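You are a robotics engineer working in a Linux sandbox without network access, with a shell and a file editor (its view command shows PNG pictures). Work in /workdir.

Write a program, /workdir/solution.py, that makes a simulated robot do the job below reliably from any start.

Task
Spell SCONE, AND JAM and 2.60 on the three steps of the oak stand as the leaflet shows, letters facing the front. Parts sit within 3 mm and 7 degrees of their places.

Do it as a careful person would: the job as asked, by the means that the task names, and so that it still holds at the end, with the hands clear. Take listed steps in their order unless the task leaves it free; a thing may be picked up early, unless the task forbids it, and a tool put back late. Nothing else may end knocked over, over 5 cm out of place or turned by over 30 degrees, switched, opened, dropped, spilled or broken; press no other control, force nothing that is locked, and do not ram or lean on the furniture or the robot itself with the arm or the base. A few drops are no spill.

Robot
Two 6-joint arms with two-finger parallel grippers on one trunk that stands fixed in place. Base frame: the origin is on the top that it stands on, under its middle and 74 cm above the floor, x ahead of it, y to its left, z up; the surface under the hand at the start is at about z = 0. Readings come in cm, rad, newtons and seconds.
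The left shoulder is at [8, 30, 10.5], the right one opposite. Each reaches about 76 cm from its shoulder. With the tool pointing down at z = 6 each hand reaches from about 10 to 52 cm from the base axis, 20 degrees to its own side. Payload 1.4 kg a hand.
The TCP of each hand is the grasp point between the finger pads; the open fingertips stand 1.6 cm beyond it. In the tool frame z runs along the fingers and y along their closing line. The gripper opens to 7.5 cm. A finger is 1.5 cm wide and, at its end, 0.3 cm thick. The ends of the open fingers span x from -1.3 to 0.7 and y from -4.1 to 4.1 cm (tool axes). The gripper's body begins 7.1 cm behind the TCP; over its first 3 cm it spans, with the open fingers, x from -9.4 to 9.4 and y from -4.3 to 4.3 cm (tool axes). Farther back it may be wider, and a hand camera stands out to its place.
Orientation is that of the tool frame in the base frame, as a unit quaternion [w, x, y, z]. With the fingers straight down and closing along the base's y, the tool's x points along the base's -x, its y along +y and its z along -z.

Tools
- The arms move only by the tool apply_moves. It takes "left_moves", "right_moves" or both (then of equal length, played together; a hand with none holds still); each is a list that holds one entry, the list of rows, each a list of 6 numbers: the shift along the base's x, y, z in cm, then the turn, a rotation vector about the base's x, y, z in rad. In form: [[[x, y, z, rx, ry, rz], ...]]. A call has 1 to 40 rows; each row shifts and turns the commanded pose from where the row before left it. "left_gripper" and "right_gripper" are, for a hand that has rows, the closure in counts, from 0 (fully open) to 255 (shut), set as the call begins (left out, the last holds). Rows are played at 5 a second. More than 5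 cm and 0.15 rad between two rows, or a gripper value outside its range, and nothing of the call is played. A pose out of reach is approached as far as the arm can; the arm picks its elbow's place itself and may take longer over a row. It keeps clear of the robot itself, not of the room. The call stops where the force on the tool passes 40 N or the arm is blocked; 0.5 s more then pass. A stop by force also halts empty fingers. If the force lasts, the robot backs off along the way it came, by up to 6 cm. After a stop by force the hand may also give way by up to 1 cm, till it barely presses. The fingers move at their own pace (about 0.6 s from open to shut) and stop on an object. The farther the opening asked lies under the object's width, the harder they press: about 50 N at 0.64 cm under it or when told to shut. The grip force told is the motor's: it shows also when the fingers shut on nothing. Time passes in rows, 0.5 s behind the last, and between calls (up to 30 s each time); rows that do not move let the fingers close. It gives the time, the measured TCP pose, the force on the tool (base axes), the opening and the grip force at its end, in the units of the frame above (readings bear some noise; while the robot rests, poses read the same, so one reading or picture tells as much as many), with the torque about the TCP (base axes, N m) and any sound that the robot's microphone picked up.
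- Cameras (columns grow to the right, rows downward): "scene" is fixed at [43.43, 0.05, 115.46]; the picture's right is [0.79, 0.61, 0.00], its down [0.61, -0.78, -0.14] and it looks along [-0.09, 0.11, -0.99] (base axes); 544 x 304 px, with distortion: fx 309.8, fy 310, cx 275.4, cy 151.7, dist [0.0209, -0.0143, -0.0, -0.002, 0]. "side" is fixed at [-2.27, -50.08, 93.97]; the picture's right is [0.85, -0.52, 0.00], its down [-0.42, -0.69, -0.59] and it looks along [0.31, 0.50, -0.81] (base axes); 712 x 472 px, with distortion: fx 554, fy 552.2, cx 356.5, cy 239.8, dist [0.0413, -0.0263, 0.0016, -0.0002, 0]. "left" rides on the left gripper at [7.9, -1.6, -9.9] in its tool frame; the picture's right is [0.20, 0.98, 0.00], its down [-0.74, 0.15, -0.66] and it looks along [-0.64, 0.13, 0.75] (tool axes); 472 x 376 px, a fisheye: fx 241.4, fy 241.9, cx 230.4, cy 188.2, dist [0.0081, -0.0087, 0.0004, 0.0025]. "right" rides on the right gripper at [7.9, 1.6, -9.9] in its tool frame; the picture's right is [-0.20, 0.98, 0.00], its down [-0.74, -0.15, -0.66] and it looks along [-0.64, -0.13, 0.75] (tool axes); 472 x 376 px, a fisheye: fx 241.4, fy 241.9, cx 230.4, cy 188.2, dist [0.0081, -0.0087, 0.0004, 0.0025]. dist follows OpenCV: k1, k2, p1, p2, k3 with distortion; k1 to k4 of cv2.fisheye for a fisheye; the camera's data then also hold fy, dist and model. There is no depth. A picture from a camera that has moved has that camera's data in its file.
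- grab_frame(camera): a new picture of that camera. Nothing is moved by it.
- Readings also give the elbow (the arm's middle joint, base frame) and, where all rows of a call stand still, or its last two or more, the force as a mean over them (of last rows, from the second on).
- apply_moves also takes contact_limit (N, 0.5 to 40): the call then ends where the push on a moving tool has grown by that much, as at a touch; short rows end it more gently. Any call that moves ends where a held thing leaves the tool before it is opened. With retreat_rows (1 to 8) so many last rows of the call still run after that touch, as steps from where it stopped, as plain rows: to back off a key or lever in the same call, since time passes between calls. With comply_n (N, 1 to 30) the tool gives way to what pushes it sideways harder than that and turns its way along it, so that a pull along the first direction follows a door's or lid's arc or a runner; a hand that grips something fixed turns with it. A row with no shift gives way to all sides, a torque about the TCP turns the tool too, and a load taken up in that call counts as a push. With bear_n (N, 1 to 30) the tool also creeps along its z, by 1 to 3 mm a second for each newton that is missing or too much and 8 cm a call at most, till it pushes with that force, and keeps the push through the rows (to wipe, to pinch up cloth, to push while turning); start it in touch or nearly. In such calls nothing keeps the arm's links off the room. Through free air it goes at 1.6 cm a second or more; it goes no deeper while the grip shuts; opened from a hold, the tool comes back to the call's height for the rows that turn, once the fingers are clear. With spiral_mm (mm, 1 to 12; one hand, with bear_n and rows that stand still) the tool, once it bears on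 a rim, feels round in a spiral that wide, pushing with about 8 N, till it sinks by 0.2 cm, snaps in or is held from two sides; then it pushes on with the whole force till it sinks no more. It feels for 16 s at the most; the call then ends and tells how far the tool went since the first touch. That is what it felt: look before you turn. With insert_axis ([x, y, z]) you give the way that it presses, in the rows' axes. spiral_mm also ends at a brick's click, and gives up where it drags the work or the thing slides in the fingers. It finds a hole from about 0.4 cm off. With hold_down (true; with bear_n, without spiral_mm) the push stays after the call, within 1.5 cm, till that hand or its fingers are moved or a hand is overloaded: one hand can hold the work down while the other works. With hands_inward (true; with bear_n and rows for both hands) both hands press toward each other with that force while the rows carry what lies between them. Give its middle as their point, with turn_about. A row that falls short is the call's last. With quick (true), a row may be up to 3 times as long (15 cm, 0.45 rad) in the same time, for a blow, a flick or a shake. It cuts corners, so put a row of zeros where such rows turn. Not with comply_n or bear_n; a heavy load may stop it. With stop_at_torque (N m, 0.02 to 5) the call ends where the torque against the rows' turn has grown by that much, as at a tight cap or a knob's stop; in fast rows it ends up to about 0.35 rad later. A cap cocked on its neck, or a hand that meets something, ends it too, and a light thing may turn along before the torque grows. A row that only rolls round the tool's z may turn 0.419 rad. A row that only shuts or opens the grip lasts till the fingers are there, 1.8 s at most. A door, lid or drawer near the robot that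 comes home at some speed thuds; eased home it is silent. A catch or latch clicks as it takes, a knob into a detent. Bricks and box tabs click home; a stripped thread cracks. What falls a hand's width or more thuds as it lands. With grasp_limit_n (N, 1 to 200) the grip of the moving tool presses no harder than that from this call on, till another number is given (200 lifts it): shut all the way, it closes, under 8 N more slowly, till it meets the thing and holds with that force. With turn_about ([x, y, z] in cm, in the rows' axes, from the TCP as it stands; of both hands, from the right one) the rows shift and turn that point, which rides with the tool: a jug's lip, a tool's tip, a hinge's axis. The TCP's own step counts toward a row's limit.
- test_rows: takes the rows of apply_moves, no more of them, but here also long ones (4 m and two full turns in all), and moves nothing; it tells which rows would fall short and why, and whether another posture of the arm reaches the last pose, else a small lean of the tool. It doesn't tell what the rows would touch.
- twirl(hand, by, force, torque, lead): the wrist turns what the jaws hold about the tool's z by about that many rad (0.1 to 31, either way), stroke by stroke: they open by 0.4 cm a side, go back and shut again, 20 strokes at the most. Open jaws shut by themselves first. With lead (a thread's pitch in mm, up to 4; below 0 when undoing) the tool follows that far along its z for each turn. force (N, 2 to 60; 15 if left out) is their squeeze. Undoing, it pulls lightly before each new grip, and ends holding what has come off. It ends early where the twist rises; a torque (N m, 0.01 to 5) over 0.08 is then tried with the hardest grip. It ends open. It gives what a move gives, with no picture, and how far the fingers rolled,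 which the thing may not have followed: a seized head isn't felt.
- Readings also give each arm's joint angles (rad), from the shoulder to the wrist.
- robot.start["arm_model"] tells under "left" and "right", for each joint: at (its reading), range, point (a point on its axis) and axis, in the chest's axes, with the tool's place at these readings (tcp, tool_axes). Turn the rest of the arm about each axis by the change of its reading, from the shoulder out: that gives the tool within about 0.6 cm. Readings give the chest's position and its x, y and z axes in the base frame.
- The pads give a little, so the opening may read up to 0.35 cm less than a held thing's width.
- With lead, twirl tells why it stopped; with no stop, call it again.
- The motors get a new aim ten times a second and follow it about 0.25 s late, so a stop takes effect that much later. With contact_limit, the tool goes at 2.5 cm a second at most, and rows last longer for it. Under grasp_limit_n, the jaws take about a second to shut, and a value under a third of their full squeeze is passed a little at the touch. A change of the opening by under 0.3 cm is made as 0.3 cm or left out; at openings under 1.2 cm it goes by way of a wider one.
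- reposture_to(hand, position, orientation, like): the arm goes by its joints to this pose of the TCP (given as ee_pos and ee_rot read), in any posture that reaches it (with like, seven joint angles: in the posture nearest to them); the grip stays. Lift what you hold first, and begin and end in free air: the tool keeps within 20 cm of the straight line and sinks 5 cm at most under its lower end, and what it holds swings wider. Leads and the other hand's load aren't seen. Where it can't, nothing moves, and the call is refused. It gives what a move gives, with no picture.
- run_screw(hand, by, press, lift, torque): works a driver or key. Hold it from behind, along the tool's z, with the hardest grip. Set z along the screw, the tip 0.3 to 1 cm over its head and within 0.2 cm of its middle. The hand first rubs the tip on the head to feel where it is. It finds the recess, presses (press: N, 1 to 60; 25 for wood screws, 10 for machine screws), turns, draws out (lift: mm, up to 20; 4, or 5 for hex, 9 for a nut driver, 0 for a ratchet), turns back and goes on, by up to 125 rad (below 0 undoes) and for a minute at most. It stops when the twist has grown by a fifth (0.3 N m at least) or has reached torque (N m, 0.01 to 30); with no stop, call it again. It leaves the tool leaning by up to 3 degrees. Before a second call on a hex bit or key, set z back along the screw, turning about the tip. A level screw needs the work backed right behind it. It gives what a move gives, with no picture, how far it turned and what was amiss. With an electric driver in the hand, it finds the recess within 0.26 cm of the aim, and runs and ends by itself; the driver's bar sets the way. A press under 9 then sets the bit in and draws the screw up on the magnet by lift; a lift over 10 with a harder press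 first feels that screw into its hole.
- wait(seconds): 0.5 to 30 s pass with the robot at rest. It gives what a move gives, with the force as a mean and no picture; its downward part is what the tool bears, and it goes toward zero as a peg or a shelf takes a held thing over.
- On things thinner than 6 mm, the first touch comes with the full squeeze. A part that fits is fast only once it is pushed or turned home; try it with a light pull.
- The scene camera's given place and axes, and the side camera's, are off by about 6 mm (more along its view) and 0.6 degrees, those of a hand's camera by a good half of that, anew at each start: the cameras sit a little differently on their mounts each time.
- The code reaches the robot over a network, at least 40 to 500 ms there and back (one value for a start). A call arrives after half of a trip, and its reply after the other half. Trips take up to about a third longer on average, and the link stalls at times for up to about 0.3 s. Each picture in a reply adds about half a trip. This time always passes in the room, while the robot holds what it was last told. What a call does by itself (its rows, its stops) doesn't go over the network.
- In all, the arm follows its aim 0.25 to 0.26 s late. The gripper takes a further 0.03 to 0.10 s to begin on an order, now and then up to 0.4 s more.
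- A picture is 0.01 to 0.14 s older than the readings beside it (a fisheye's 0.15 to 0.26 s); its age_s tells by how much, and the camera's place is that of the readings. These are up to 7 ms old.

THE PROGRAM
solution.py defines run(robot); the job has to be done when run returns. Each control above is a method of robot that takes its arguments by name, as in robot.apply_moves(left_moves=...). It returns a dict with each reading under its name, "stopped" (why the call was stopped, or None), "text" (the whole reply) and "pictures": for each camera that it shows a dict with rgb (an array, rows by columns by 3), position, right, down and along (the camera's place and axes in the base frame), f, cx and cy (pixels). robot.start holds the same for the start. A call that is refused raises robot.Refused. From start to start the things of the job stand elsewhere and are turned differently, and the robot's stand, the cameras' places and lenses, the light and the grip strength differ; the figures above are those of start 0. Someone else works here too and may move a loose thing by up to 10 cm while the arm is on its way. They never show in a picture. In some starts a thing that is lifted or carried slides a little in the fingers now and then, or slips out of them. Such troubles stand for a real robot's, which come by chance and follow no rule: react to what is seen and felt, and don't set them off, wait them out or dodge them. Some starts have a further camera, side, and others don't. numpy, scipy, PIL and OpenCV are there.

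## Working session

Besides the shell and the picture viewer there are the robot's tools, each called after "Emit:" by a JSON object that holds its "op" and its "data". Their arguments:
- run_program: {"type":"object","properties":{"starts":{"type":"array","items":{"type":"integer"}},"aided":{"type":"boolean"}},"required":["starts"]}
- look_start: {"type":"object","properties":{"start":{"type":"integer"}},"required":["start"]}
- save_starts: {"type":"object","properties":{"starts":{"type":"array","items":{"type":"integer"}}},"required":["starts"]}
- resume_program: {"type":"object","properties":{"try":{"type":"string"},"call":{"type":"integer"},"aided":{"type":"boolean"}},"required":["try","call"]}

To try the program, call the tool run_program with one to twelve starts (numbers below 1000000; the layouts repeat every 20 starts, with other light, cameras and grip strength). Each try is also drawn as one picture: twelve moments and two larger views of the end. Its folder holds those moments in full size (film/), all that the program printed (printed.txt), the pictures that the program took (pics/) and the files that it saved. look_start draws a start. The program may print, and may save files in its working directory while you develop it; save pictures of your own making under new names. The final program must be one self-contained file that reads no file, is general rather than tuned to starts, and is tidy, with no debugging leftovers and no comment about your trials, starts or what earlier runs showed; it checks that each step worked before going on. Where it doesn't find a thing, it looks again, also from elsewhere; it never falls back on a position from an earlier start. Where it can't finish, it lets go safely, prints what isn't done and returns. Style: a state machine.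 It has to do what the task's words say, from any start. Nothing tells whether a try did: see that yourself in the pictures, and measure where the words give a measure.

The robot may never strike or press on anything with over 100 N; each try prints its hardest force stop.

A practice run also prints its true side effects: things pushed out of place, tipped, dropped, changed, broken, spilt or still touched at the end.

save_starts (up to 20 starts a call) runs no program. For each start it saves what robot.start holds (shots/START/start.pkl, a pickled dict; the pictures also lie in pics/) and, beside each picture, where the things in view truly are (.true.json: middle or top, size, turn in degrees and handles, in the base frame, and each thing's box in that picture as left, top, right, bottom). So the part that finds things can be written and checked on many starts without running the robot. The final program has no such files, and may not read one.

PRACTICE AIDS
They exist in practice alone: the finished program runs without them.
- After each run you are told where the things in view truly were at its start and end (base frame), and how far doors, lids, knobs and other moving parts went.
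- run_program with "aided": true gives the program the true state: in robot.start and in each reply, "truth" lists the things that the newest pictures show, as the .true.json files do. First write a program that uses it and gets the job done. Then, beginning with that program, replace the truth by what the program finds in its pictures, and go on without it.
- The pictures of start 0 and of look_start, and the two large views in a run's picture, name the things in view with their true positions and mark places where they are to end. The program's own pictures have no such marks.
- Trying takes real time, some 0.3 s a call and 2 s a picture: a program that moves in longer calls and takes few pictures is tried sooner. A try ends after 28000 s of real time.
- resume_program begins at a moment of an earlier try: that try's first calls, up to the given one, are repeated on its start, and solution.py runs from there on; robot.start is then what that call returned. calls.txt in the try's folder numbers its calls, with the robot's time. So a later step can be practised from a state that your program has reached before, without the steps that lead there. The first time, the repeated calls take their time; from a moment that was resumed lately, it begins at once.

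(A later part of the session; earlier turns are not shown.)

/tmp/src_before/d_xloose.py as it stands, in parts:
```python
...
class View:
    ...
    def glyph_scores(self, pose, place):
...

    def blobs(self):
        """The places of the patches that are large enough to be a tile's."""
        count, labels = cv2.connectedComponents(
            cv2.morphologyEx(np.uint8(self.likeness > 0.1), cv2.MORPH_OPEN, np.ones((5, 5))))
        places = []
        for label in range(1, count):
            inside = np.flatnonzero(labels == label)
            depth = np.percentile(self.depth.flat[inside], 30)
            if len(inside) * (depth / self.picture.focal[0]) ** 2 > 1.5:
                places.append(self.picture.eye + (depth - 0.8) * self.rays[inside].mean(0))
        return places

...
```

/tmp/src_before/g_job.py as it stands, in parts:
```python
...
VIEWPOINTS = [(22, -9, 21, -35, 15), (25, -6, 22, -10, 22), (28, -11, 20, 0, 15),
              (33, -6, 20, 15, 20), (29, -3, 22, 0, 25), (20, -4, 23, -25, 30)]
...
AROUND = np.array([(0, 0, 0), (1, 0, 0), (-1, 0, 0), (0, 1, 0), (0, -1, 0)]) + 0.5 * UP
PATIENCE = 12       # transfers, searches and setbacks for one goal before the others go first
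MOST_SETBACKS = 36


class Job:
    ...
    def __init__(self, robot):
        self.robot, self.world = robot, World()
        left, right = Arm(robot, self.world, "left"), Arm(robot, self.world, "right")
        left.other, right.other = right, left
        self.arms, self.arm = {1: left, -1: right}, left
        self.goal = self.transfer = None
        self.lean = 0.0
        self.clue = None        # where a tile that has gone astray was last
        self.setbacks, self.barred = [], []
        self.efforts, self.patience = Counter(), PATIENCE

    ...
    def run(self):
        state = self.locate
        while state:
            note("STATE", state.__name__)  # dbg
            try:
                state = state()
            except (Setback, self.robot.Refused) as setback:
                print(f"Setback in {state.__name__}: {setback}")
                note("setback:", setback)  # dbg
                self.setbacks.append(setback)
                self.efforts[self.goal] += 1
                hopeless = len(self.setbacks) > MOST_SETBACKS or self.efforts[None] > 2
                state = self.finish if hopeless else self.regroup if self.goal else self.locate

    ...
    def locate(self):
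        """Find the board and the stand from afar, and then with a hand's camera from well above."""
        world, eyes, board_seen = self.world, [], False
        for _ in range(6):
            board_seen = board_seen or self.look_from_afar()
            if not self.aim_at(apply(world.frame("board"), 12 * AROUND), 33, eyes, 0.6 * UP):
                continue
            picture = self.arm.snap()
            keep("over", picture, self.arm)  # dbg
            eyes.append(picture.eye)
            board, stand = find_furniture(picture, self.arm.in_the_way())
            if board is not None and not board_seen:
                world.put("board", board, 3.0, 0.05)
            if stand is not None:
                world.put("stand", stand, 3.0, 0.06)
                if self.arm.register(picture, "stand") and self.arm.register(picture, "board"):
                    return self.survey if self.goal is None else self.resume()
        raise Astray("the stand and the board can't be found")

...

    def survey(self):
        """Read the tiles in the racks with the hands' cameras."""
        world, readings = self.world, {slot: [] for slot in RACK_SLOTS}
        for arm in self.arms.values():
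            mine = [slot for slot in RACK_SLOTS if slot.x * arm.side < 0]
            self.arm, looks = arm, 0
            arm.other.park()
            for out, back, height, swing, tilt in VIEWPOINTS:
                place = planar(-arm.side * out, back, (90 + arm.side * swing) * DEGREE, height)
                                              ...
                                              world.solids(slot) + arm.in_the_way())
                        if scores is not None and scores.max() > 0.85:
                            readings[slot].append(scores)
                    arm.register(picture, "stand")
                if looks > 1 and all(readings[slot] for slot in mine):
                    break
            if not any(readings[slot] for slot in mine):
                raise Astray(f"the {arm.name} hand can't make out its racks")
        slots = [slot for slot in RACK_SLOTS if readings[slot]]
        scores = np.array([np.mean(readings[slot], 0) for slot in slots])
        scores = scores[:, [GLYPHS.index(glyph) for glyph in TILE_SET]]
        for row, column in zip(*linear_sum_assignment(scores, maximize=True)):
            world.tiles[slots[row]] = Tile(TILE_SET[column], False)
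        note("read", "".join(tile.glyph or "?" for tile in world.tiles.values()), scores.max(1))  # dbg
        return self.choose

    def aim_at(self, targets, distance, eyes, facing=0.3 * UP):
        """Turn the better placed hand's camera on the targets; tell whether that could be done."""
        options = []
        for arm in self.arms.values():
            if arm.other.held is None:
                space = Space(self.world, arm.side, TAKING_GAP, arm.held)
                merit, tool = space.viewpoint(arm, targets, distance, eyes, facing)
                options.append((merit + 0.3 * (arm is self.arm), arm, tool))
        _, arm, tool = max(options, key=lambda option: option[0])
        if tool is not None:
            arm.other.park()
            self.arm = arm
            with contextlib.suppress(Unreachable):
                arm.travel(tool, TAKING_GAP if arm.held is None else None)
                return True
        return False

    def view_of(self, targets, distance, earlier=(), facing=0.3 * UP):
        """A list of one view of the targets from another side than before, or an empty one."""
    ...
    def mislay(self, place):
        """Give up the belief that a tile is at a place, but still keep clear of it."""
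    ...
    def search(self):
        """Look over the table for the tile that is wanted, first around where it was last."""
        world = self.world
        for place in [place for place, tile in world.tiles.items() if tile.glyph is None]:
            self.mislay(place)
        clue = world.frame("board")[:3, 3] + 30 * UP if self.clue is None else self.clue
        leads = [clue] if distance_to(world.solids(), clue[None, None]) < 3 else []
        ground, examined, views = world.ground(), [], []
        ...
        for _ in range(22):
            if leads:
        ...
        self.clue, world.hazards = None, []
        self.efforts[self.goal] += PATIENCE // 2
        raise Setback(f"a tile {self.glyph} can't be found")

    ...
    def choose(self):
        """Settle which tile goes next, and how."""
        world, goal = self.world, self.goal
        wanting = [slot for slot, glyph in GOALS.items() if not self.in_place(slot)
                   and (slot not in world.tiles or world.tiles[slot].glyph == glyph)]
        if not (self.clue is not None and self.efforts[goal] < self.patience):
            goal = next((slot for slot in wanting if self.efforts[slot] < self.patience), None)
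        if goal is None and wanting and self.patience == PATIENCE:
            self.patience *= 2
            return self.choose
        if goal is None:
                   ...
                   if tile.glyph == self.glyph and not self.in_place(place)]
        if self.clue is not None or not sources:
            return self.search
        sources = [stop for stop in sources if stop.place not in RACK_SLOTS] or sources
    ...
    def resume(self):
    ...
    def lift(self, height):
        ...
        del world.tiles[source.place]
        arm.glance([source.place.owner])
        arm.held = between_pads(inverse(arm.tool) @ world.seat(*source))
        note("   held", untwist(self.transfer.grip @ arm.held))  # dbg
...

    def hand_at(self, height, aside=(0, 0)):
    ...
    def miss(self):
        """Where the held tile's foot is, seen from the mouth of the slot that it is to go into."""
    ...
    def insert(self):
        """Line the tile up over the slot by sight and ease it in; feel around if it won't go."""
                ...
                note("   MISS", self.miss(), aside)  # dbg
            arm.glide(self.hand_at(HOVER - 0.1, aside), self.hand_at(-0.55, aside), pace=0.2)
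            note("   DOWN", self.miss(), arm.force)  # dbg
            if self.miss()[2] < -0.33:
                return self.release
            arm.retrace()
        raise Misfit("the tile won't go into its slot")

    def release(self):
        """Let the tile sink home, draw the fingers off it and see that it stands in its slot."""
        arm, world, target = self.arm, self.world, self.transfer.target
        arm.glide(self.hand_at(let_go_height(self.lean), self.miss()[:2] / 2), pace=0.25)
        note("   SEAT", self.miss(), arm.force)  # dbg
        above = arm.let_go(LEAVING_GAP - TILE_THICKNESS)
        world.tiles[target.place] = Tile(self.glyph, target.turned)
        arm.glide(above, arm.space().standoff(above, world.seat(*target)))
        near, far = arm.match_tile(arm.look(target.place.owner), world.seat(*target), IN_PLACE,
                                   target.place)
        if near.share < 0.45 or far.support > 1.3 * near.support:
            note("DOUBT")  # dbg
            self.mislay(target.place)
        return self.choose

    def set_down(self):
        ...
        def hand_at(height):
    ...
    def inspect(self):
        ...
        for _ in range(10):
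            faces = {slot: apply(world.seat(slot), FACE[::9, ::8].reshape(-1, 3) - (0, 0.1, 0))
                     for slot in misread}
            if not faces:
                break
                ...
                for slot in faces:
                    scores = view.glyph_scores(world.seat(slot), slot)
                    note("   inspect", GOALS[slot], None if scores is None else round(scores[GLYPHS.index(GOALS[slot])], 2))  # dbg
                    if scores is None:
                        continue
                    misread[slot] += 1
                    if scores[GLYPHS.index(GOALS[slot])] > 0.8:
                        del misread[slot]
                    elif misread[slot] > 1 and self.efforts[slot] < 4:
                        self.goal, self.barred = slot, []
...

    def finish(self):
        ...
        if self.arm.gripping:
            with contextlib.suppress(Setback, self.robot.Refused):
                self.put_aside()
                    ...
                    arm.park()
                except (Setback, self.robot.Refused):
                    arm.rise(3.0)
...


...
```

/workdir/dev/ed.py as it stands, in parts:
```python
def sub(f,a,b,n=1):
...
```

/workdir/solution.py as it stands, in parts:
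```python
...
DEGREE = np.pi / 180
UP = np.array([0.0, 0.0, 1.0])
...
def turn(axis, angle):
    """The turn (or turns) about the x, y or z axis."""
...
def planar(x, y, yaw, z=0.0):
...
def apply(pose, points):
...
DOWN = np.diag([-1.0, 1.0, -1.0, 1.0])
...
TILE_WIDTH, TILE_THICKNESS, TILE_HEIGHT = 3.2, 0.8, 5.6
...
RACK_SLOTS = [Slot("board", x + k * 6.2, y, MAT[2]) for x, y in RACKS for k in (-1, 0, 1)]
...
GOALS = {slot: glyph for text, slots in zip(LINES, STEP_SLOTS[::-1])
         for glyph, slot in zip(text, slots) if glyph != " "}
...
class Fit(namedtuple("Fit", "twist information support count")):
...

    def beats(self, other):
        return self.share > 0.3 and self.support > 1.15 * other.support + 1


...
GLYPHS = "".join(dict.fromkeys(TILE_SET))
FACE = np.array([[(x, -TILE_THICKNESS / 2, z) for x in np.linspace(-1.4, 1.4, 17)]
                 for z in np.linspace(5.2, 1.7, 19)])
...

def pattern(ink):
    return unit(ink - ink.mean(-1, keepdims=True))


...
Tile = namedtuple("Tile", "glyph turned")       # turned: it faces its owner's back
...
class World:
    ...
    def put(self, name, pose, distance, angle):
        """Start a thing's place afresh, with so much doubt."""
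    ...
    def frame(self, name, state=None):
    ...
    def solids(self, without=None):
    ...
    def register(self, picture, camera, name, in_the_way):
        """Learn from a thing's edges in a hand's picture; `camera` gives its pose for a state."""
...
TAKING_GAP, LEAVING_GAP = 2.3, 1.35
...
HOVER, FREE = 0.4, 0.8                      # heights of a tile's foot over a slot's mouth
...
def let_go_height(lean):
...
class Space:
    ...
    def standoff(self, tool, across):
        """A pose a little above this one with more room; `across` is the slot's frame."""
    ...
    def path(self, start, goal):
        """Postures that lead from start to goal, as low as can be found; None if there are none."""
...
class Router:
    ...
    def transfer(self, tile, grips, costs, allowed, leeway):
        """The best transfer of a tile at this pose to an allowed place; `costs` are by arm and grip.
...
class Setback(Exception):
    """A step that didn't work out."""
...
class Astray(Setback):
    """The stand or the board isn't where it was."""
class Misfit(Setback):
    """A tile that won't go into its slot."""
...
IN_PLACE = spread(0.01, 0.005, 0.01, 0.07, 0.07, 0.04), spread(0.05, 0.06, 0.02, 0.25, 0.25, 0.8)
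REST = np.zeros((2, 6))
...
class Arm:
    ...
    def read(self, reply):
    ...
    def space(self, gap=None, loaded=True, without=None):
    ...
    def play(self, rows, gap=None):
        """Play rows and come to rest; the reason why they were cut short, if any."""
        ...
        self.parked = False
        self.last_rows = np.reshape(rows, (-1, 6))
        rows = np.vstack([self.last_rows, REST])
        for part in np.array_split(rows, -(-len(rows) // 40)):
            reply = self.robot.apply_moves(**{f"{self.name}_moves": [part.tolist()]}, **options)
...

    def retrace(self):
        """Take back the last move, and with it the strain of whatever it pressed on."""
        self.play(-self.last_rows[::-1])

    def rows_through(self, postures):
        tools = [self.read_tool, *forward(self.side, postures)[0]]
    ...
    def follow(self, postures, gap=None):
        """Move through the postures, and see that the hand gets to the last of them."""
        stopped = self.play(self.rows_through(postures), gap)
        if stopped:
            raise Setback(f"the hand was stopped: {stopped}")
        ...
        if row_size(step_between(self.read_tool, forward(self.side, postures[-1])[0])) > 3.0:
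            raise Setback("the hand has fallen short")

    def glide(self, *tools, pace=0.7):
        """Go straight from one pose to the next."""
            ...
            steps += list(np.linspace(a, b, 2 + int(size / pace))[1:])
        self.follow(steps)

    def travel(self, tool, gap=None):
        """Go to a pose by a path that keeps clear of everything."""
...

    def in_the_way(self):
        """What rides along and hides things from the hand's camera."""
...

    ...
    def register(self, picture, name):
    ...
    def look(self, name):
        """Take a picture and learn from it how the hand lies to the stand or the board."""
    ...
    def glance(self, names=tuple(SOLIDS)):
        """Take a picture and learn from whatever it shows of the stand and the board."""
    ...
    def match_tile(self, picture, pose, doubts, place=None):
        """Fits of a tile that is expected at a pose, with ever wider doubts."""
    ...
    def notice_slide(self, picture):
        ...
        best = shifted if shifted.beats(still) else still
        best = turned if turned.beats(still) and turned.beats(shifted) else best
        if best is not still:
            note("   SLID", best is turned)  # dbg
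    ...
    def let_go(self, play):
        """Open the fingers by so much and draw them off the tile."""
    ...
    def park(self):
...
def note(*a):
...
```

```bash
cd /workdir && cat src/e_plan.py; cat dev/build.sh dev/final.sh; ls dev
```

```text
# ------------------------------------------------------------------------------------- planning

# A grip is the tool's pose in the frame of the tile that it holds.

def slot_grips():
    """The grips by the faces of a standing tile's head, and what speaks against each."""
    grips, costs = [], []
    for flip, tilt, depth in itertools.product((0, np.pi), range(-20, 46, 5), (1.0, 1.7)):
        grips.append(shift(z=TILE_HEIGHT - depth) @ turn("z", flip) @ turn("y", -tilt * DEGREE)
                     @ DOWN @ shift(*-PAD))
        costs.append((tilt - 5) ** 2 / 900 + 0.4 * (depth < 1.5))
    return np.array(grips), np.array(costs)


def loose_grips():
    """Grips from all round by a tile's faces, long edges or ends, and what speaks against each."""
    families = [(np.eye(4), itertools.product((-0.6, 0.6), [0], (-1.6, 0, 1.6))),
                (turn("z", np.pi / 2), [(0, 0, z) for z in (-1.8, 0, 1.8)]),
                (turn("x", np.pi / 2), [(x, 0, 0) for x in (-0.9, 0, 0.9)])]
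    tips = np.array([(FINGER_FRONT, 0, FINGER[0, 0]), (FINGER[0, 1], 0, FINGER[0, 0])]) - PAD
    grips, costs = [], []
    for closing, anchors in families:
        for anchor, flip, angle in itertools.product(anchors, (0, np.pi), range(0, 360, 10)):
            pads = closing @ turn("y", angle * DEGREE) @ turn("z", flip)
            through = np.copysign(1, pads[1, 2]) * (abs(pads[1, 1]) < 0.5)
            spare = TILE_THICKNESS / 2 - 0.15 - (through * apply(pads, tips)[:, 1]).max()
            grips.append(TILE_MIDDLE @ shift(*anchor) @ shift(y=through * spare) @ pads @ shift(*-PAD))
            costs.append(0.3 * np.linalg.norm(anchor))
    return np.array(grips), np.array(costs)


def upright(pose):
    return pose[2, 2] > 0.9


def width_in(grips):
    return np.abs(grips[..., :3, 1]) @ TILE_SIZE


def by_faces(grips):
    return width_in(grips) < 2 * TILE_THICKNESS


SLOT_GRIPS = slot_grips()
ALL_GRIPS = tuple(map(np.concatenate, zip(SLOT_GRIPS, loose_grips())))
TAKING_GAP, LEAVING_GAP = 2.3, 1.35
LOOSE_PLAY = 1.0                            # how much wider than a loose tile the fingers open
HOVER, FREE = 0.4, 0.8                      # heights of a tile's foot over a slot's mouth
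PATH_MARGIN = 1.8
CLEAR_VIEW = np.array([-0.3, 0.0, 1.0])     # the way a hand's camera looks past the fingertips

# A slot leaves a tile some play, the more the less deep it is in: leaning keeps the fingers off
# the stand's back board.
TAKING_LEANS = np.array([0, 2.5, -2.5]) * DEGREE
LEAVING_LEANS = np.array([0, 2.5, -2.5, 5, -5]) * DEGREE


# Loose tiles are put down at these places on the bare table, in front of the board or beside it.
OPEN_PLACES = [(-47.5, -6), (-15, -20), (15, -20), (47.5, -6)]
WOBBLES = shift(*PAD) @ turn("y", np.radians([-1.5, 1.5])) @ shift(*-PAD)


def let_go_height(lean):
    return -0.8 if abs(lean) > 3 * DEGREE else -1.05


def lifted(tools, height):
    """The tool (or tools) moved as nearly upward as the plane between its fingers allows."""
    tools = np.array(tools)
    tools[..., :3, 3] += height * unit(UP - tools[..., 2:3, 1] * tools[..., :3, 1])
    return tools


def off_tile(tile, grip):
    """The tool's pose with its open fingers just above the tile that it is to take or has left."""
    tool = tile @ grip
    heights = (apply(tile, TILE_POINTS) - apply(tool, PAD)) @ (lifted(tool, 1) - tool)[:3, 3]
    return lifted(tool, heights.max() + 0.9)


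def tipped(side, tool, pivot, angle):
    """The tool tipped about a point, its fingers away from the arm's foot: this spares the wrist."""
    axis = unit(np.cross(apply(tool, -WRIST_TO_TCP) - arm_foot(side), (0, 0, 1)))
    return shift(*pivot) @ twist([*angle * axis, 0, 0, 0]) @ shift(*-pivot) @ tool


def cramp(room):
    """What it costs to work with a joint so near its stop."""
    return np.where(room < 0.04, np.inf, (np.maximum(0.16 - room, 0) / 0.1) ** 2)


class Space:
    """The room that one arm has. Postures are joint angles as its motors read them."""

    def __init__(self, world, side, gap=0.0, held=None, without=None, other_arm=None):
        self.world, self.side, self.error, self.gap = world, side, world.joint_error(side), gap
        load = np.zeros((0, 3)) if held is None else apply(held, TILE_POINTS)
        self.skin = np.vstack([hand_points(side, 0.0), load])
        self.opening = np.vstack([hand_points(side, 1.0), load]) - self.skin
        self.solids = world.obstacles(without)
        if other_arm is not None:
            self.solids.append(Boxes(arm_boxes(-side, other_arm)))

    def posture(self, tool):
        return backward(self.side, tool) - self.error

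    def tool(self, posture):
        return forward(self.side, posture + self.error)[0]

    def clearance(self, postures, gaps=None, horizon=4.0):
        """For each posture, the least distance of arm, hand and load from anything else."""
        tool, chain = forward(self.side, postures + self.error)
        shoulder, elbow, wrist, last, motor = chain
        stretches = [(0.6 * shoulder + 0.4 * elbow, elbow, 6), (elbow, wrist, 8), (wrist, last, 3),
                     (motor, motor, 1), (last, apply(tool, [(-4.4, 0, -12)])[:, 0], 3)]
        links = np.concatenate([np.linspace(*stretch, axis=1) for stretch in stretches], 1)
        radii = np.where(np.arange(links.shape[1]) < 6, 5.0, 3.4)
        gaps = self.gap if gaps is None else gaps
        skin, foot = apply(tool, self.skin + np.multiply.outer(gaps, self.opening)), arm_foot(self.side)
        return np.hstack([distance_to(self.solids, skin, horizon),
                          distance_to(self.solids, links, horizon + 5.0) - radii,
                          distance_to_rod(skin[:, ::3], foot * (1, 1, 0), foot + 3 * UP) - 7.6,
                          distance_to_rod(skin[:, ::3], shoulder, elbow) - 5.4]).min(1)

    def judge(self, tools, gaps=None, horizon=4.0):
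        """Joint room and clearance at a table of tool poses."""
        shape = tools.shape[:-2]
        postures = self.posture(tools.reshape(-1, 4, 4))
        gaps = np.broadcast_to(self.gap if gaps is None else gaps, shape).ravel()
        room, clearance = joint_room(postures), np.full(len(postures), -9.0)
        if (room > 0).any():
            clearance[room > 0] = self.clearance(postures[room > 0], gaps[room > 0], horizon)
        return room.reshape(shape), clearance.reshape(shape)

    def docking(self, stop, grips, taking):
        """What it costs to work at a slot with each grip (inf: can't be done), and the best lean."""
        leans, gap, least = (TAKING_LEANS, TAKING_GAP, 0.3) if taking else (LEAVING_LEANS, LEAVING_GAP, 0)
        tiles = np.array([[self.world.over(stop, height, lean)
                           for height in (let_go_height(lean), FREE)] for lean in leans])
        room, clearance = (v.min(2) for v in self.judge(tiles @ grips[:, None, None], gap, 1.0))
        cost = cramp(room) + 2 * np.abs(leans) + 3 * np.maximum(least + 0.7 - clearance, 0) ** 2
        cost[clearance < least] = np.inf
        return cost.min(1), leans[cost.argmin(1)]

    def costs(self, stop, grips, taking):
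        """What it costs to take or leave a tile at a stop with each grip."""
        costs, tools = np.full(len(grips), np.inf), self.world.seat(*stop) @ grips
        fit = tools[:, 2, 2] < -0.55
        if isinstance(stop.place, Slot):
            fit &= by_faces(grips) & (apply(grips, [PAD])[:, 0, 2] > 3.2)
            if fit.any():
                costs[fit] = self.docking(stop, grips[fit], taking)[0]
            return costs
        fit &= by_faces(grips) | taking | (not upright(stop.place.pose))
        fit &= joint_room(self.posture(tools)) > 0.04
        if fit.any():
            tools = tools[fit, None]
            room, clearance = self.judge(np.hstack([tools @ WOBBLES, lifted(tools, 0.7), lifted(tools, 2.5)]),
                                         width_in(grips[fit, None]) + LOOSE_PLAY, 1.0)
            cost = cramp(room.min(1)) + 1 + tools[:, 0, 2, 2] + 5 * np.mean((0.8 - clearance).clip(0) ** 2, 1)
            costs[fit] = np.where(clearance.min(1) < 0.08, np.inf, cost)
        return costs

    def standoff(self, tool, across):
        """A pose a little above this one with more room; `across` is the slot's frame."""
        options = list(itertools.product((0, -1.5, 1.5), (0, -1.8, 1.8), (2.2, 1.0), (0, 0.1, 0.2)))
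        tools = np.array([shift(*across[:3, :3] @ way) @ tipped(self.side, tool, tool[:3, 3], tilt)
                          for *way, tilt in options])
        room, clearance = self.judge(tools)
        effort = np.abs(options) @ (0.1, 0.1, 0, 2)
        merit = np.minimum(clearance, PATH_MARGIN + 0.3) + 25 * np.minimum(room, 0.08) - effort
        return tools[merit.argmax()]

    def viewpoint(self, arm, targets, distance, earlier, facing):
        """The merit and the pose of the tool that best shows its camera the targets.

        It looks against the direction `facing`, and from another side than the earlier eyes.
        """
        middle, count = targets.mean(0), 700
        swing = np.arctan2(*(middle - arm_foot(self.side))[1::-1])
        tools = (turn("z", swing) @ turn("y", RANDOM.uniform(-1.1, 0.2, count))
                 @ turn("x", RANDOM.uniform(-0.8, 0.8, count))
                 @ turn("z", RANDOM.uniform(-1.9, 1.9, count)) @ DOWN)
        rays = unit(tools[:, :3, :3] @ CLEAR_VIEW)
        eyes = middle - rays * distance * RANDOM.uniform(0.9, 1.3, (count, 1))
        tools[:, :3, 3] = eyes - (tools @ arm.mount)[:, :3, 3]
        room, clearance = self.judge(tools)
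        free = (room > 0.08) & (clearance > 2.5) & (tools[:, 2, 3] > middle[2] + 6.5)
        if not free.any():
            return -np.inf, None
        tools, eyes, rays, solids = tools[free], eyes[free], rays[free], self.world.solids()
        seen = [(in_sight(targets, eye, solids) & (unit(targets - eye) @ ray > 0.8)).mean()
                for eye, ray in zip(eyes, rays)]
        novelty = np.min([np.full(len(rays), 0.7), *(
            np.linalg.norm(rays - unit(middle - eye), axis=1) for eye in earlier)], 0)
        merit = (1.5 * np.array(seen) + novelty - rays @ facing
                 - span(self.posture(tools), arm.joints) / 200)
        return merit.max(), tools[merit.argmax()]

    def path(self, start, goal):
        """Postures that lead from start to goal, as low as can be found; None if there are none."""
        ends = np.array([start, goal])
        at_ends, ceiling = self.clearance(ends) - 0.25, self.tool(ends)[:, 2, 3].max() + 2.5
        widening = 0.2      # how fast the room has to grow on leaving a tight end

        def blocked(steps):
            needed = (at_ends + widening * span(steps[:, None], ends)).min(1).clip(max=PATH_MARGIN)
            return (self.clearance(steps) < needed) | (self.tool(steps)[:, 2, 3] > ceiling)

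        def grow(tree, target):
            branch = min(tree, key=lambda nodes: span(nodes[-1], target))
            steps = filled([branch[-1], target])
            bad = blocked(steps)
            tree.append(branch + [steps[max(bad.argmax() - 2, 0)] if bad.any() else target])
            return tree[-1]

        trees, target = ([[start]], [[goal]]), start
        for attempt in range(900):
            one, other = trees[::-1] if attempt % 2 else trees
            first = grow(one, target)
            second = grow(other, first[-1])
            if second[-1] is first[-1]:
                nodes = first + second[-2::-1]
                steps = filled(nodes[::-1] if attempt % 2 else nodes)
                note("   path", attempt)  # dbg
                return straightened(steps, blocked) if attempt else steps
            if attempt > 150:
                ceiling, widening = min(ceiling + 0.1, 40.0), widening * 0.996
            target = self.stray(start, goal, ceiling)
        return None

    def stray(self, start, goal, ceiling):
        """A random posture near the way between two others."""
        share, reach = RANDOM.uniform(-0.2, 1.2, 2).clip(0, 1), RANDOM.uniform(0.2, 1)
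        between = start + np.repeat(share, (5, 1)) * (goal - start)
        tool = self.tool(between + 0.25 * reach * RANDOM.normal(size=6))
        tool[:2, 3] += 10 * reach * RANDOM.normal(size=2)
        tool[2, 3] = RANDOM.uniform(min(tool[2, 3], ceiling - 3), ceiling)
        return self.posture(tool).clip(JOINT_MIN + 0.06, JOINT_MAX - 0.06)

    def paced(self, steps):
        """One posture for each row along a path: the less room, the shorter the rows."""
        tools = self.tool(steps)
        sizes = np.array([row_size(step_between(a, b)) for a, b in itertools.pairwise(tools)])
        speeds = np.clip(0.9 * self.clearance(steps[1:]), 0.8, 3.5)
        return spaced(steps, sizes / speeds)[1:]


def spaced(steps, lengths):
    """Postures along a path, about one unit of the given lengths apart."""
    marks = np.r_[0, np.cumsum(lengths + 1e-9)]
    ticks = np.linspace(0, marks[-1], 2 + int(marks[-1]))
    return np.stack([np.interp(ticks, marks, joint) for joint in np.transpose(steps)], 1)


def filled(nodes):
    nodes = np.array(nodes)
    return spaced(nodes, span(nodes[1:], nodes[:-1]) / 1.2)


def straightened(steps, blocked):
    """Shorten a path by straightening some of the joints' courses over random stretches."""
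    for _ in range(90):
        i, j = sorted(RANDOM.integers(-2, len(steps) + 2, size=2).clip(0, len(steps) - 1))
        straight = np.linspace(steps[i], steps[j], j - i + 1)
        trial = np.where(RANDOM.random(6) < RANDOM.uniform(0.3, 1.3), straight, steps[i:j + 1])
        if span(trial, steps[i:j + 1]).max() > 0.3 and not blocked(trial).any():
            steps = filled([*steps[:i], *trial, *steps[j + 1:]])
    return steps


Transfer = namedtuple("Transfer", "cost side grip source target")


class Router:
    """Finds the arms, grips and stopovers by which a tile gets to its goal."""

    STOPOVER_COST = 5.0

    def __init__(self, world, goal, source, barred):
        self.goal, self.source, self.barred = Stop(goal, False), source, barred
        vacated = source.place if source else None
        self.spaces = [Space(world, side, without=vacated) for side in SIDES]
        free = [slot for slot in itertools.chain(RACK_SLOTS, *STEP_SLOTS)
                if (slot not in world.tiles or slot == vacated) and GOALS.get(slot) != GOALS[goal]]
        self.slots = [Stop(slot, turned) for slot in free for turned in (False, True)]
        above = apply(world.frame("board"), [(x, y, 5.0) for x, y in OPEN_PLACES])
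        self.open_places = np.array(OPEN_PLACES)[distance_to(self.spaces[0].solids, above[None])[0] > 4.2]

    def spots(self, orientations):
        """The stops at the open places for a tile in these orientations, turned every way round."""
        return [Stop(Spot(resting(turn("z", yaw) @ orientation, x, y, 0.0) @ inverse(TILE_MIDDLE)), False)
                for x, y in self.open_places for yaw in np.arange(12) * np.pi / 6
                for orientation in orientations]

    def costs(self, stops, grips, taking):
        """A table of stops by arms by grips; where a step has failed, it costs more."""
        return np.array([[space.costs(stop, grips, taking) + 4.0 * self.barred.count((space.side, stop))
                          for space in self.spaces] for stop in stops])

    def onward(self, stopovers, grips, grip_costs):
        """What it costs to get the tile from the goal itself and from each stopover to the goal."""
        stops = [self.goal, *stopovers]
        take, leave = (self.costs(stops, grips, taking) for taking in (True, False))
        take[[isinstance(stop.place, Slot) for stop in stops], :, len(SLOT_GRIPS[0]):] = np.inf
        onward = np.r_[0, np.full(len(stopovers), np.inf)]
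        for _ in range(4):
            best = (leave + onward[:, None, None]).min(0)
            onward[1:] = (take + best + grip_costs).min((1, 2))[1:] + self.STOPOVER_COST
        return onward

    def transfer(self, tile, grips, costs, allowed, leeway):
        """The best transfer of a tile at this pose to an allowed place; `costs` are by arm and grip.

        With a leeway of 0 it goes to the goal, with 1 it may stop over in a spare slot, with 2 at
        a spot as well. With 3 it goes to a spot just as it leans, and is left to fall over there.
        """
        usable = np.isfinite(costs).any(0)
        grips, costs = grips[usable], costs[:, usable]
        if not usable.any():
            return Transfer(np.inf, None, None, self.source, None)
        if leeway < 3:
            stopovers = [[], self.slots, self.slots + self.spots(RESTING)][leeway]
            targets = [self.goal, *stopovers]
            onward = self.onward(stopovers, *(ALL_GRIPS if leeway == 2 else SLOT_GRIPS))
            onward[[stop == self.source or not allowed(stop.place) for stop in targets]] = np.inf
        else:
            targets = [self.goal, *self.spots([tile])]
            onward = np.r_[np.inf, np.zeros(len(targets) - 1)]
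        total = costs + self.costs(targets, grips, False) + onward[:, None, None]
        target, arm, grip = np.unravel_index(total.argmin(), total.shape)
        return Transfer(total.min(), SIDES[arm], grips[grip], self.source, targets[target])

    def from_source(self, leeway):
        """The best transfer of the tile; after failures, chance brings other grips into play."""
        place = self.source.place
        grips, grip_costs = ALL_GRIPS if isinstance(place, Spot) else SLOT_GRIPS
        costs = (self.costs([self.source], grips, True)[0] + grip_costs
                 + 0.5 * len(self.barred) * RANDOM.random(len(grips)))
        return self.transfer(place.pose, grips, costs,
                             lambda target: place.sure or not upright(target.pose), leeway)

    def from_hand(self, arm, allowed, leeway):
        costs = np.where(np.equal(SIDES, arm.side), 0, np.inf)[:, None]
        return self.transfer(arm.tool @ arm.held, inverse(arm.held)[None], costs, allowed, leeway)


def best_transfer(options):
    """The best of the transfers that `options` gives, with as little leeway as will do."""
    for leeway, enough in enumerate(np.array([1, 3, np.inf, np.inf]) * Router.STOPOVER_COST):
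        best = min(options(leeway), key=lambda transfer: transfer.cost)
        if best.cost < enough:
            return best
    return None
#!/bin/bash
cd /workdir; cat src/*.py dev/dbg.py $1 > solution.py; python3 -c "import ast;ast.parse(open('solution.py').read())"
#!/bin/bash
# the final, self-contained program: the sources without their development lines
cd /workdir; cat src/*.py | grep -v '# dbg$' > solution.py
python3 - <<'PY'
import re,ast
s=open('/workdir/solution.py').read()
s=re.sub(r'\n*\n(# -{20,} )',r'\n\n\n\1',s)
open('/workdir/solution.py','w').write(s); ast.parse(s)
print(len(s.splitlines()),'lines; long:',sum(len(l)>100 for l in s.splitlines()))
PY
python3 dev/undef.py solution.py
a_gather.py
a_self.py
a_self2.py
a_self3.py
a_self4.py
a_tab.py
ba.py
base.py
build.sh
c1.py
c2.py
c_data.py
c_fit.py
c_plot.py
cls.py
dbg.py
e1.py
e2.py
e3.py
ed.py
episodes.pkl
ex.py
fake.py
feas.py
final.sh
fit1.pkl
g1.py
g2.py
g3.py
g4.py
g5.py
held.pkl
kin.py
l1.py
l2.py
l3.py
l4.py
lib.py
lock.pkl
mkfont.py
ov.py
sheet.py
show.py
split.py
t_blob.py
t_coarse.py
t_col.py
t_col2.py
t_ep.py
t_held.py
t_lock.py
t_loose.py
t_mt.py
t_over.py
t_path.py
t_read.py
t_replay.py
t_rescue.py
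t_route.py
t_slide.py
tba.py
truth.py
undef.py
v_ep.py
v_held.py
v_like.py
v_loose.py
v_pics.py
v_wire.py
vis0.py
x_data.py
x_drop.py
x_drop2.py
x_drop3.py
x_over.py
x_survey.py
x_test.py
zoom.py
```

```bash
cd /workdir && cat dev/dbg.py dev/lib.py dev/ed.py dev/x_data.py; ls runs | tail -30; grep -h "SEAT" runs/01[5-9]*/notes.txt runs/02[01]*/notes.txt 2>/dev/null | python3 -c "
import sys,re,numpy as np
z=[float(re.findall(r'-?\d+\.?\d*',l)[2]) for l in sys.stdin]
z=np.array(z);print(len(z));print(np.histogram(z,np.arange(-1.5,0,0.1)))"
```

```text
# ---- development only
import pickle, time, traceback
np.set_printoptions(precision=3, suppress=True, linewidth=220)
LOG = []; QUIET = False; NOTES = None
def note(*a):
    if QUIET: return
    print(*a, file=NOTES)
    if NOTES and str(a[0]).startswith(("SETBACK", "DOUBT")): print(*a)
def keep(tag, picture, arm=None, **more):
    d = dict(tag=tag, pic=picture.lens, pose=picture.pose.copy(), truth=getattr(picture, 'truth', None), **more)
    if arm is not None:
        w = arm.world
        d.update(state=w.state.copy(), cov=w.covariance.copy(), side=arm.side, joints=arm.joints, tool=arm.tool, mount=arm.mount, gap=arm.gap,
                 held=None if arm.held is None else arm.held.copy(), tiles={tuple(k if isinstance(k, Slot) else untwist(k.pose)): tuple(v) for k, v in w.tiles.items()})
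    LOG.append(d); note(f"  [pic {len(LOG)-1} {tag}]")
def guarded(body, robot):
    global NOTES
    t = time.time(); NOTES = open('notes.txt', 'w')
    try: body(robot)
    except Exception: traceback.print_exc(file=__import__('sys').stdout)
    finally:
        NOTES.close(); pickle.dump(LOG, open('log.pkl', 'wb')); print('real', round(time.time() - t))
import sys,pickle,glob,time; sys.path.insert(0,'/workdir/dev')
exec(''.join(open(f).read() for f in sorted(glob.glob('/workdir/src/*.py'))+['/workdir/dev/dbg.py']))
from sheet import sheet
def load(r): return pickle.load(open(glob.glob(f'/workdir/runs/{r}/log.pkl')[0],'rb'))
def restore(d):
    p=Picture(d['pic']); p.pose=d['pose']; w=World(); w.found={"board","stand"}
    if 'state' in d:
        w.state=d['state'].copy(); w.covariance=d['cov'].copy(); w.tiles={(Slot(*k) if len(k)==4 else Spot(twist(k))):Tile(*v) for k,v in d['tiles'].items()}
    return p,w
def hand(d):
    o=[Boxes(hand_boxes(d['gap']),d['tool'],.12)]
    if d.get('held') is not None: o.append(Boxes(TILE_BOX,d['tool']@d['held'],.15))
    return o
def overlay(p,wires,sc=3,crop=None,gamma=.7):
    im=(255*(np.asarray(p.lens['rgb'])/255.)**gamma).astype(np.uint8); im=cv2.resize(im,None,fx=sc,fy=sc,interpolation=cv2.INTER_CUBIC)
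    for w,c in zip(wires,[(255,0,0),(0,255,255),(0,255,0),(255,0,255)]):
        for u,v in p.pixels(w[:,0]): cv2.circle(im,(int((u+.5)*sc*4-2),int((v+.5)*sc*4-2)),3,c,-1,cv2.LINE_AA,2)
    return im if crop is None else im[crop[1]*sc:crop[3]*sc,crop[0]*sc:crop[2]*sc]
def one(r,i): return pickle.load(open(f'/workdir/runs/{r}/log/{i}.pkl','rb'))
def view_of(d):
    p,w=restore(d); return View(p,w,hand(d)+[Boxes(arm_boxes(-d['side'],d['other'])+arm_boxes(d['side'],d['joints'])[:10])] if 'other' in d else hand(d))
def sub(f,a,b,n=1):
    f={'a':'src/a_geometry.py','b':'src/b_shapes.py','c':'src/c_vision.py','w':'src/c_wglyphs.py','d':'src/d_world.py','e':'src/e_plan.py','f':'src/f_arm.py','g':'src/g_job.py'}.get(f,f)
    s=open(f).read(); assert s.count(a)>=1,(f,a); open(f,'w').write(s.replace(a,b) if n==0 else s.replace(a,b,n))


NAMES = {"0": "figure nought tile", "2": "figure two tile", "6": "figure six tile"}
EPISODES = []

class DataJob(Job):
    def true_tile(self):
        name = NAMES.get(self.glyph, f"letter {self.glyph.lower()} tile")
        for k in range(2):
            for camera in (self.arm.name, "scene"):
                found = [t for t in self.robot.grab_frame(camera=camera)["truth"] if t["name"] == name]
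                if found: return found[0]
            self.arm.park()

    def episode(self, kind):
        t = self.true_tile()
        if t and t["centre"][2] > 0:
            place = np.array(t["centre"]) + RNG.normal(size=3) * 0.4
            self.world.hazards.append(Boxes([place - (3, 3, 3), place + (3, 3, 3.5)]))
            views, first = [], len(LOG)
            for _ in range(6):
                if len(views) < 4: views += self.view_of(place + AROUND, 18, views)
            EPISODES.append(dict(kind=kind, glyph=self.glyph, true=t, place=place, pics=[i for i in range(first, len(LOG)) if any(LOG[i]["pic"] is v.picture.lens for v in views)]))
            pickle.dump(EPISODES, open("episodes.pkl", "wb"))
            if kind == "drop" and t["centre"][2] > 4.5:
                for slot in list(GOALS):
                    if np.linalg.norm(self.world.seat(slot)[:3, 3] + 2 * UP - place) < 7 and slot != self.goal: del GOALS[slot]
        self.clue = None

    def carry(self):
        arm = self.arm
        if RNG.random() < 0.2: return super().carry()
        self.plan_docking()
        space = arm.space(); steps = space.path(arm.joints, arm.eased(space.standoff(self.hand_at(FREE), self.world.seat(*self.transfer.target))))
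        rows = arm.rows_through(space.paced(steps)); k = int(1 + (len(rows) - 2) * RNG.random() ** 1.3)
        if not arm.play(rows[:k]): arm.play(rows[k:k + 2], gap=1.6)
        arm.play(REST, gap=2.3); arm.held = None
        arm.rise(3.5)
        self.episode("drop")
        del GOALS[self.goal]
        return self.choose

    def release(self):
        super().release()
        place = self.transfer.target.place
        self.world.tiles.pop(place, None)
        self.episode("slot")
        self.world.hazards = self.world.hazards[:-1]
        self.world.tiles[place] = Tile(self.glyph, self.transfer.target.turned)
        del GOALS[self.goal]
        return self.choose

    def search(self):
        self.clue = None
        del GOALS[self.goal]
        return self.choose

    def inspect(self):
        return None


def run(robot):
    global RNG, MOST_SETBACKS
    RNG = np.random.default_rng(int(abs(robot.start["left_ee_pos"][0]) * 1000 + robot.start["pictures"]["left"]["f"] * 100))
    items = [(s, g) for s, g in GOALS.items() if g not in "AN"]
    GOALS.clear(); GOALS.update(items[k] for k in RNG.permutation(len(items))[:8])
    MOST_SETBACKS = 4
    guarded(lambda r: DataJob(r).run(), robot)
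    print(len(EPISODES), "episodes")
019_start107
019_start60
019_start63
019_start64
019_start66
019_start68
020_start107
020_start32
020_start64
020_start69
021_start204
021_start207
021_start210
021_start213
021_start214
021_start215
021_start217
021_start219
022_start210
022_start300
022_start301
022_start302
022_start303
022_start305
022_start306
022_start308
022_start309
022_start311
022_start312
022_start316
133
(array([ 0,  0,  4, 17, 43, 16, 28, 18,  6,  0,  1,  0,  0,  0]), array([-1.5, -1.4, -1.3, -1.2, -1.1, -1. , -0.9, -0.8, -0.7, -0.6, -0.5,
       -0.4, -0.3, -0.2, -0.1]))
```

```bash
cd /workdir && cat > /tmp/e1.py <<'EOF'
import sys; sys.path.insert(0,'dev')
from ed import sub
sub('g','''PATIENCE = 12       # transfers, searches and setbacks for one goal before the others go first
MOST_SETBACKS = 36
''','''PATIENCE = 12       # transfers, searches and setbacks for one goal before the others go first
MOST_ROUNDS, MOST_SETBACKS = 5, 80
''')
sub('g','''            except (Setback, self.robot.Refused) as setback:
                print(f"Setback in {state.__name__}: {setback}")
                note("setback:", setback)  # dbg
''','''            except self.troubles as setback:
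                print(f"Setback in {state.__name__}: {setback}")
                note("setback:", setback)  # dbg
                if isinstance(setback, ValueError): traceback.print_exc(file=NOTES)  # dbg
''')
sub('g','''        self.setbacks, self.barred = [], []
''','''        self.troubles = Setback, robot.Refused, ValueError
        self.setbacks, self.barred = [], []
''')
sub('g','self.efforts[None] > 2','self.efforts[None] > 4')
sub('g','''        """Find the board and the stand from afar, and then with a hand's camera from well above."""''','''        """Find the board from afar, and then the stand with a hand's camera from well above."""''')
sub('g','''            if stand is not None:
                world.put("stand", stand, 3.0, 0.06)
                if self.arm.register(picture, "stand") and self.arm.register(picture, "board"):
                    return self.survey if self.goal is None else self.resume()
''','''            if stand is not None and "board" in world.found:
                world.put("stand", stand, 3.0, 0.06)
                if self.arm.register(picture, "stand"):
                    return self.survey if self.goal is None else self.realign
''')
s=open('src/g_job.py').read()
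a=s.index('    def survey(self):'); b=s.index('        slots = [slot for slot in RACK_SLOTS if readings[slot]]')
s=s[:a]+'''    def rack_pictures(self, arm):
        """Pictures of an arm's half of the board from one viewpoint after another."""
        self.arm = arm
        arm.other.park()
        for out, back, height, swing, tilt in VIEWPOINTS:
            place = planar(-arm.side * out, back, (90 + arm.side * swing) * DEGREE, height)
            with contextlib.suppress(Setback):
                arm.go_looking(self.world.frame("board") @ place @ turn("y", -tilt * DEGREE) @ DOWN)
                picture = arm.look("board")
                arm.register(picture, "stand")
                yield picture

    def realign(self):
        """Get the board's exact place back."""
        if next(self.rack_pictures(self.arm), None) is None:
            raise Astray("the racks can't be made out")
        return self.resume()

    def survey(self):
        """Read the tiles in the racks with the hands' cameras."""
        world, readings = self.world, {slot: [] for slot in RACK_SLOTS}
        for arm in self.arms.values():
            mine = [slot for slot in RACK_SLOTS if slot.x * arm.side < 0]
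            for looks, picture in enumerate(self.rack_pictures(arm), 1):
                for slot in mine:
                    scores = glyph_scores(picture, world.seat(slot),
                                          world.solids(slot) + arm.in_the_way())
                    if scores is not None and scores.max() > 0.85:
                        readings[slot].append(scores)
                if looks > 1 and all(readings[slot] for slot in mine):
                    break
            if not any(readings[slot] for slot in mine):
                raise Astray(f"the {arm.name} hand can't make out its racks")
'''+s[b:]
open('src/g_job.py','w').write(s)
sub('g','''                arm.travel(tool, TAKING_GAP if arm.held is None else None)
''','''                arm.go_looking(tool)
''')
sub('f','''    def in_the_way(self):''','''    def go_looking(self, tool):
        """Travel to a viewpoint; empty fingers close in, out of the camera's way."""
        self.travel(tool, TAKING_GAP if self.held is None else None)

    def in_the_way(self):''')
sub('g','''        self.efforts[self.goal] += PATIENCE // 2
        raise Setback(f"a tile''','''        self.efforts[self.goal] += PATIENCE
        raise Setback(f"a tile''')
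sub('g','''        world, goal = self.world, self.goal
        wanting =''','''        if self.clue is not None:
            return self.search
        world = self.world
        wanting =''')
sub('g','''        if not (self.clue is not None and self.efforts[goal] < self.patience):
            goal = next((slot for slot in wanting if self.efforts[slot] < self.patience), None)
        if goal is None and wanting and self.patience == PATIENCE:
            self.patience *= 2
''','''        goal = next((slot for slot in wanting if self.efforts[slot] < self.patience), None)
        if goal is None and wanting and self.patience < MOST_ROUNDS * PATIENCE:
            self.patience += PATIENCE
''')
sub('g','''        if self.clue is not None or not sources:
''','''        if not sources:
''')
sub('g','''        arm.glance([source.place.owner])
''','''        if isinstance(source.place, Slot):
            arm.glance([source.place.owner])
''')
sub('g','''            arm.glide(self.hand_at(HOVER - 0.1, aside), self.hand_at(-0.55, aside), pace=0.2)
            note("   DOWN", self.miss(), arm.force)  # dbg
            if self.miss()[2] < -0.33:
                return self.release
            arm.retrace()
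        raise Misfit("the tile won't go into its slot")

    def release(self):
        """Let the tile sink home, draw the fingers off it and see that it stands in its slot."""
        arm, world, target = self.arm, self.world, self.transfer.target
        arm.glide(self.hand_at(let_go_height(self.lean), self.miss()[:2] / 2), pace=0.25)
        note("   SEAT", self.miss(), arm.force)  # dbg
        above = arm.let_go(LEAVING_GAP - TILE_THICKNESS)
        world.tiles[target.place] = Tile(self.glyph, target.turned)
        arm.glide(above, arm.space().standoff(above, world.seat(*target)))
        near, far = arm.match_tile(arm.look(target.place.owner), world.seat(*target), IN_PLACE,
                                   target.place)
        if near.share < 0.45 or far.support > 1.3 * near.support:
            note("DOUBT")  # dbg
            self.mislay(target.place)
        return self.choose
''','''            if self.ease_in(aside):
                return self.release
        raise Misfit("the tile won't go into its slot")

    def ease_in(self, aside):
        """Lower the tile into the slot's mouth, then home; if it sticks, back off and say so."""
        arm, home = self.arm, let_go_height(self.lean)
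        rows = arm.glide(self.hand_at(HOVER - 0.1, aside), self.hand_at(-0.55, aside), pace=0.2)
        note("   DOWN", self.miss(), arm.force)  # dbg
        if self.miss()[2] < -0.33:
            rows = np.vstack([rows, arm.glide(self.hand_at(home, self.miss()[:2] / 2), pace=0.25)])
            note("   SEAT", self.miss(), arm.force)  # dbg
            if self.miss()[2] < home + 0.4:
                return True
        arm.play(-rows[::-1])
        return False

    def release(self):
        """Draw the fingers off the tile and see that it stands in its slot."""
        arm, world, target = self.arm, self.world, self.transfer.target
        above = arm.let_go(LEAVING_GAP - TILE_THICKNESS)
        world.tiles[target.place] = Tile(self.glyph, target.turned)
        arm.glide(above, arm.space().standoff(above, world.seat(*target)))
        if not self.stands_in(target):
            note("DOUBT")  # dbg
            self.mislay(target.place)
        return self.choose

    def stands_in(self, stop):
        """Tell by its outline, or else by its glyph from other sides, whether a tile is home."""
        world, views = self.world, []
        picture = self.arm.look(stop.place.owner)
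        for retries in (2, 1, 0):
            seat = world.seat(*stop)
            near, far = self.arm.match_tile(picture, seat, IN_PLACE, stop.place)
            if near.share > 0.45 and far.support < 1.3 * near.support:
                return True
            note("   LOOKING AGAIN")  # dbg
            view = retries and self.view_of(face_of(seat), 18, views, 0.6 * UP - seat[:3, 1])
            if not view:
                return False
            views, picture = views + view, view[0].picture
            if view[0].reads(self.glyph, world.seat(*stop), stop.place):
                return True
''')
sub('f','''        self.last_rows = np.reshape(rows, (-1, 6))
        rows = np.vstack([self.last_rows, REST])
''','''        rows = np.vstack([np.reshape(rows, (-1, 6)), REST])
''')
sub('f','''    def retrace(self):
        """Take back the last move, and with it the strain of whatever it pressed on."""
        self.play(-self.last_rows[::-1])

''','')
sub('f','''        """Move through the postures, and see that the hand gets to the last of them."""
        stopped = self.play(self.rows_through(postures), gap)
''','''        """Move through the postures and see that the hand gets to the last; give the rows."""
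        rows = self.rows_through(postures)
        stopped = self.play(rows, gap)
''')
sub('f','''            raise Setback("the hand has fallen short")
''','''            raise Setback("the hand has fallen short")
        return rows
''')
sub('f','''        self.follow(steps)
''','''        return self.follow(steps)
''')
sub('f','''        best = turned if turned.beats(still) and turned.beats(shifted) else best
''','''        best = turned if turned.beats(still, 4) and turned.beats(shifted, 3) else best
''')
sub('c','''    def beats(self, other):
        return self.share > 0.3 and self.support > 1.15 * other.support + 1
''','''    def beats(self, other, margin=1):
        return self.share > 0.3 and self.support > 1.15 * other.support + margin
''')
sub('e','np.radians([-1.5, 1.5])','np.radians([-2.5, 2.5])')
sub('src/d_xloose.py','''    def blobs(self):''','''    def reads(self, glyph, pose, place):
        """Whether a tile at this pose shows the glyph; None if its face can't be seen."""
        scores = self.glyph_scores(pose, place)
        note("   reads", glyph, None if scores is None else round(scores[GLYPHS.index(glyph)], 2))  # dbg
        return None if scores is None else bool(scores[GLYPHS.index(glyph)] > 0.8)

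    def blobs(self):''')
sub('w','''def pattern(ink):''','''def face_of(pose):
    """Some points just before a tile's face."""
    return apply(pose, FACE[::9, ::8].reshape(-1, 3) - (0, 0.1, 0))


def pattern(ink):''')
sub('g','''            faces = {slot: apply(world.seat(slot), FACE[::9, ::8].reshape(-1, 3) - (0, 0.1, 0))
                     for slot in misread}
''','''            faces = {slot: face_of(world.seat(slot)) for slot in misread}
''')
sub('g','''                    scores = view.glyph_scores(world.seat(slot), slot)
                    note("   inspect", GOALS[slot], None if scores is None else round(scores[GLYPHS.index(GOALS[slot])], 2))  # dbg
                    if scores is None:
                        continue
                    misread[slot] += 1
                    if scores[GLYPHS.index(GOALS[slot])] > 0.8:
                        del misread[slot]
''','''                    legible = view.reads(GOALS[slot], world.seat(slot), slot)
                    misread[slot] += legible is False
                    if legible:
                        del misread[slot]
''')
sub('g','with contextlib.suppress(Setback, self.robot.Refused):','with contextlib.suppress(*self.troubles):')
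sub('g','except (Setback, self.robot.Refused):','except self.troubles:')
EOF
python3 /tmp/e1.py && dev/build.sh && python3 dev/undef.py solution.py; cat dev/t_slide.py; cat dev/t_replay.py
```

```text
undefined set()
unused ['truth']
attrs? {'_replace'}
import sys; sys.path.insert(0,'dev')
from lib import *
import lib; lib.QUIET=True
D=pickle.load(open('dev/held.pkl','rb')); D=[d for k,d in enumerate(D) if (k%3==0 or d['tilt']>5 or d['tilt']<-35) and np.abs(d['e']).max()<.2]
CASES={'none':np.zeros(6),'z.5':[0,0,0,0,0,.5],'z1':[0,0,0,0,0,1],'x.5':[0,0,0,.5,0,0],'r.1':[0,.1,0,0,0,0],'r-.2z.4':[0,-.2,0,0,0,.4]}
def arm_of(d):
    p,w=restore(d); a=Arm.__new__(Arm); a.world=w; a.side=d['side']; a.read_tool=forward(a.side,d['joints'])[0]; a.held=d['held']; a.gap=d['gap']; return p,a
if __name__=='__main__':
  for name in list(CASES)[int(sys.argv[1])::2]:
    R=[]; t=time.time()
    for d in D:
        p,a=arm_of(d); a.held=d['held']@TILE_HEAD@twist(CASES[name])@inverse(TILE_HEAD)
        s=a.notice_slide(p); e=untwist(inverse(d['held'])@a.held); R.append([s,abs(e[3]),abs(e[5]),abs(e[1])])
    R=np.array(R); print(f"{name:8s} n={len(R)} flagged {R[:,0].mean():.2f} foot x>.25: {(R[:,1]>.25).mean():.2f} x>.5: {(R[:,1]>.5).mean():.2f} z>.3: {(R[:,2]>.3).mean():.2f} rot>.06: {(R[:,3]>.06).mean():.2f}  {(time.time()-t)/len(R):.2f}s",flush=True)
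# replay logged pictures through the filter: t_replay.py "glob" part N withboard
import sys,os; sys.path.insert(0,'dev')
from lib import *
import lib
from truth import layout
MSG=[]; lib.note=lambda *a: MSG.append(str(a[0]))
for r in sorted(sum([glob.glob('runs/'+g) for g in sys.argv[1].split()],[]))[int(sys.argv[2])::2]:
    N=int(sys.argv[3]); S,B=layout(int(r.split('start')[1])%20)
    L=load(r[5:])[:N] if os.path.exists(r+'/log.pkl') else (one(r[5:],i) for i in range(min(N,len(os.listdir(r+'/log')))))
    w=None; out=[]; MSG.clear(); ev=[]; t=time.time()
    for i,d in enumerate(L):
        p,old=restore(d); a=Arm.__new__(Arm); a.side=d['side']; a.read_tool=forward(a.side,d['joints'])[0]; a.held=d['held']; a.gap=d['gap']; a.mount=d['mount']
        if w is None: w=old; w.found={'board'}
        a.world=w; w.tiles=old.tiles; w.note_motion(a.side,a.joints); p.pose=a.camera(w.state)
        names={'over':['stand','board'][:1+int(sys.argv[4])],'glance':['stand','board'],'stand':['stand'],'board':['board','stand'][:1+(d['tool'][2,3]>17)]}[d['tag']]
        if d['tag']=='over':
            if i>0 and 'stand' in w.found: names=[]
            else:
                st=find_furniture(p,a.in_the_way())[1]
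                if st is None: continue
                w.put('stand',st,3.0,.06)
        for n in names:
            k=len(MSG)
            try: s=w.register(p,a.camera,n,a.in_the_way())
            except Astray: ev.append(f'ASTRAY{i}'); continue
            if any('JOLT' in m for m in MSG[k:]): ev.append(f'jolt{i}{n[0]}')
            if s>0: out.append((s,i,n[0]))
    e=untwist(inverse(inverse(B)@S)@inverse(w.frame('board'))@w.frame('stand'))
    print(r[5:],'err',e[2:5].round(2),'first',[round(float(o[0]),2) for o in out[:4]],'low',[f'{o[1]}{o[2]}:{o[0]:.2f}' for o in sorted(out)[:3]],'n<.5:',sum(o[0]<.5 for o in out),ev,round(time.time()-t),flush=True)
```

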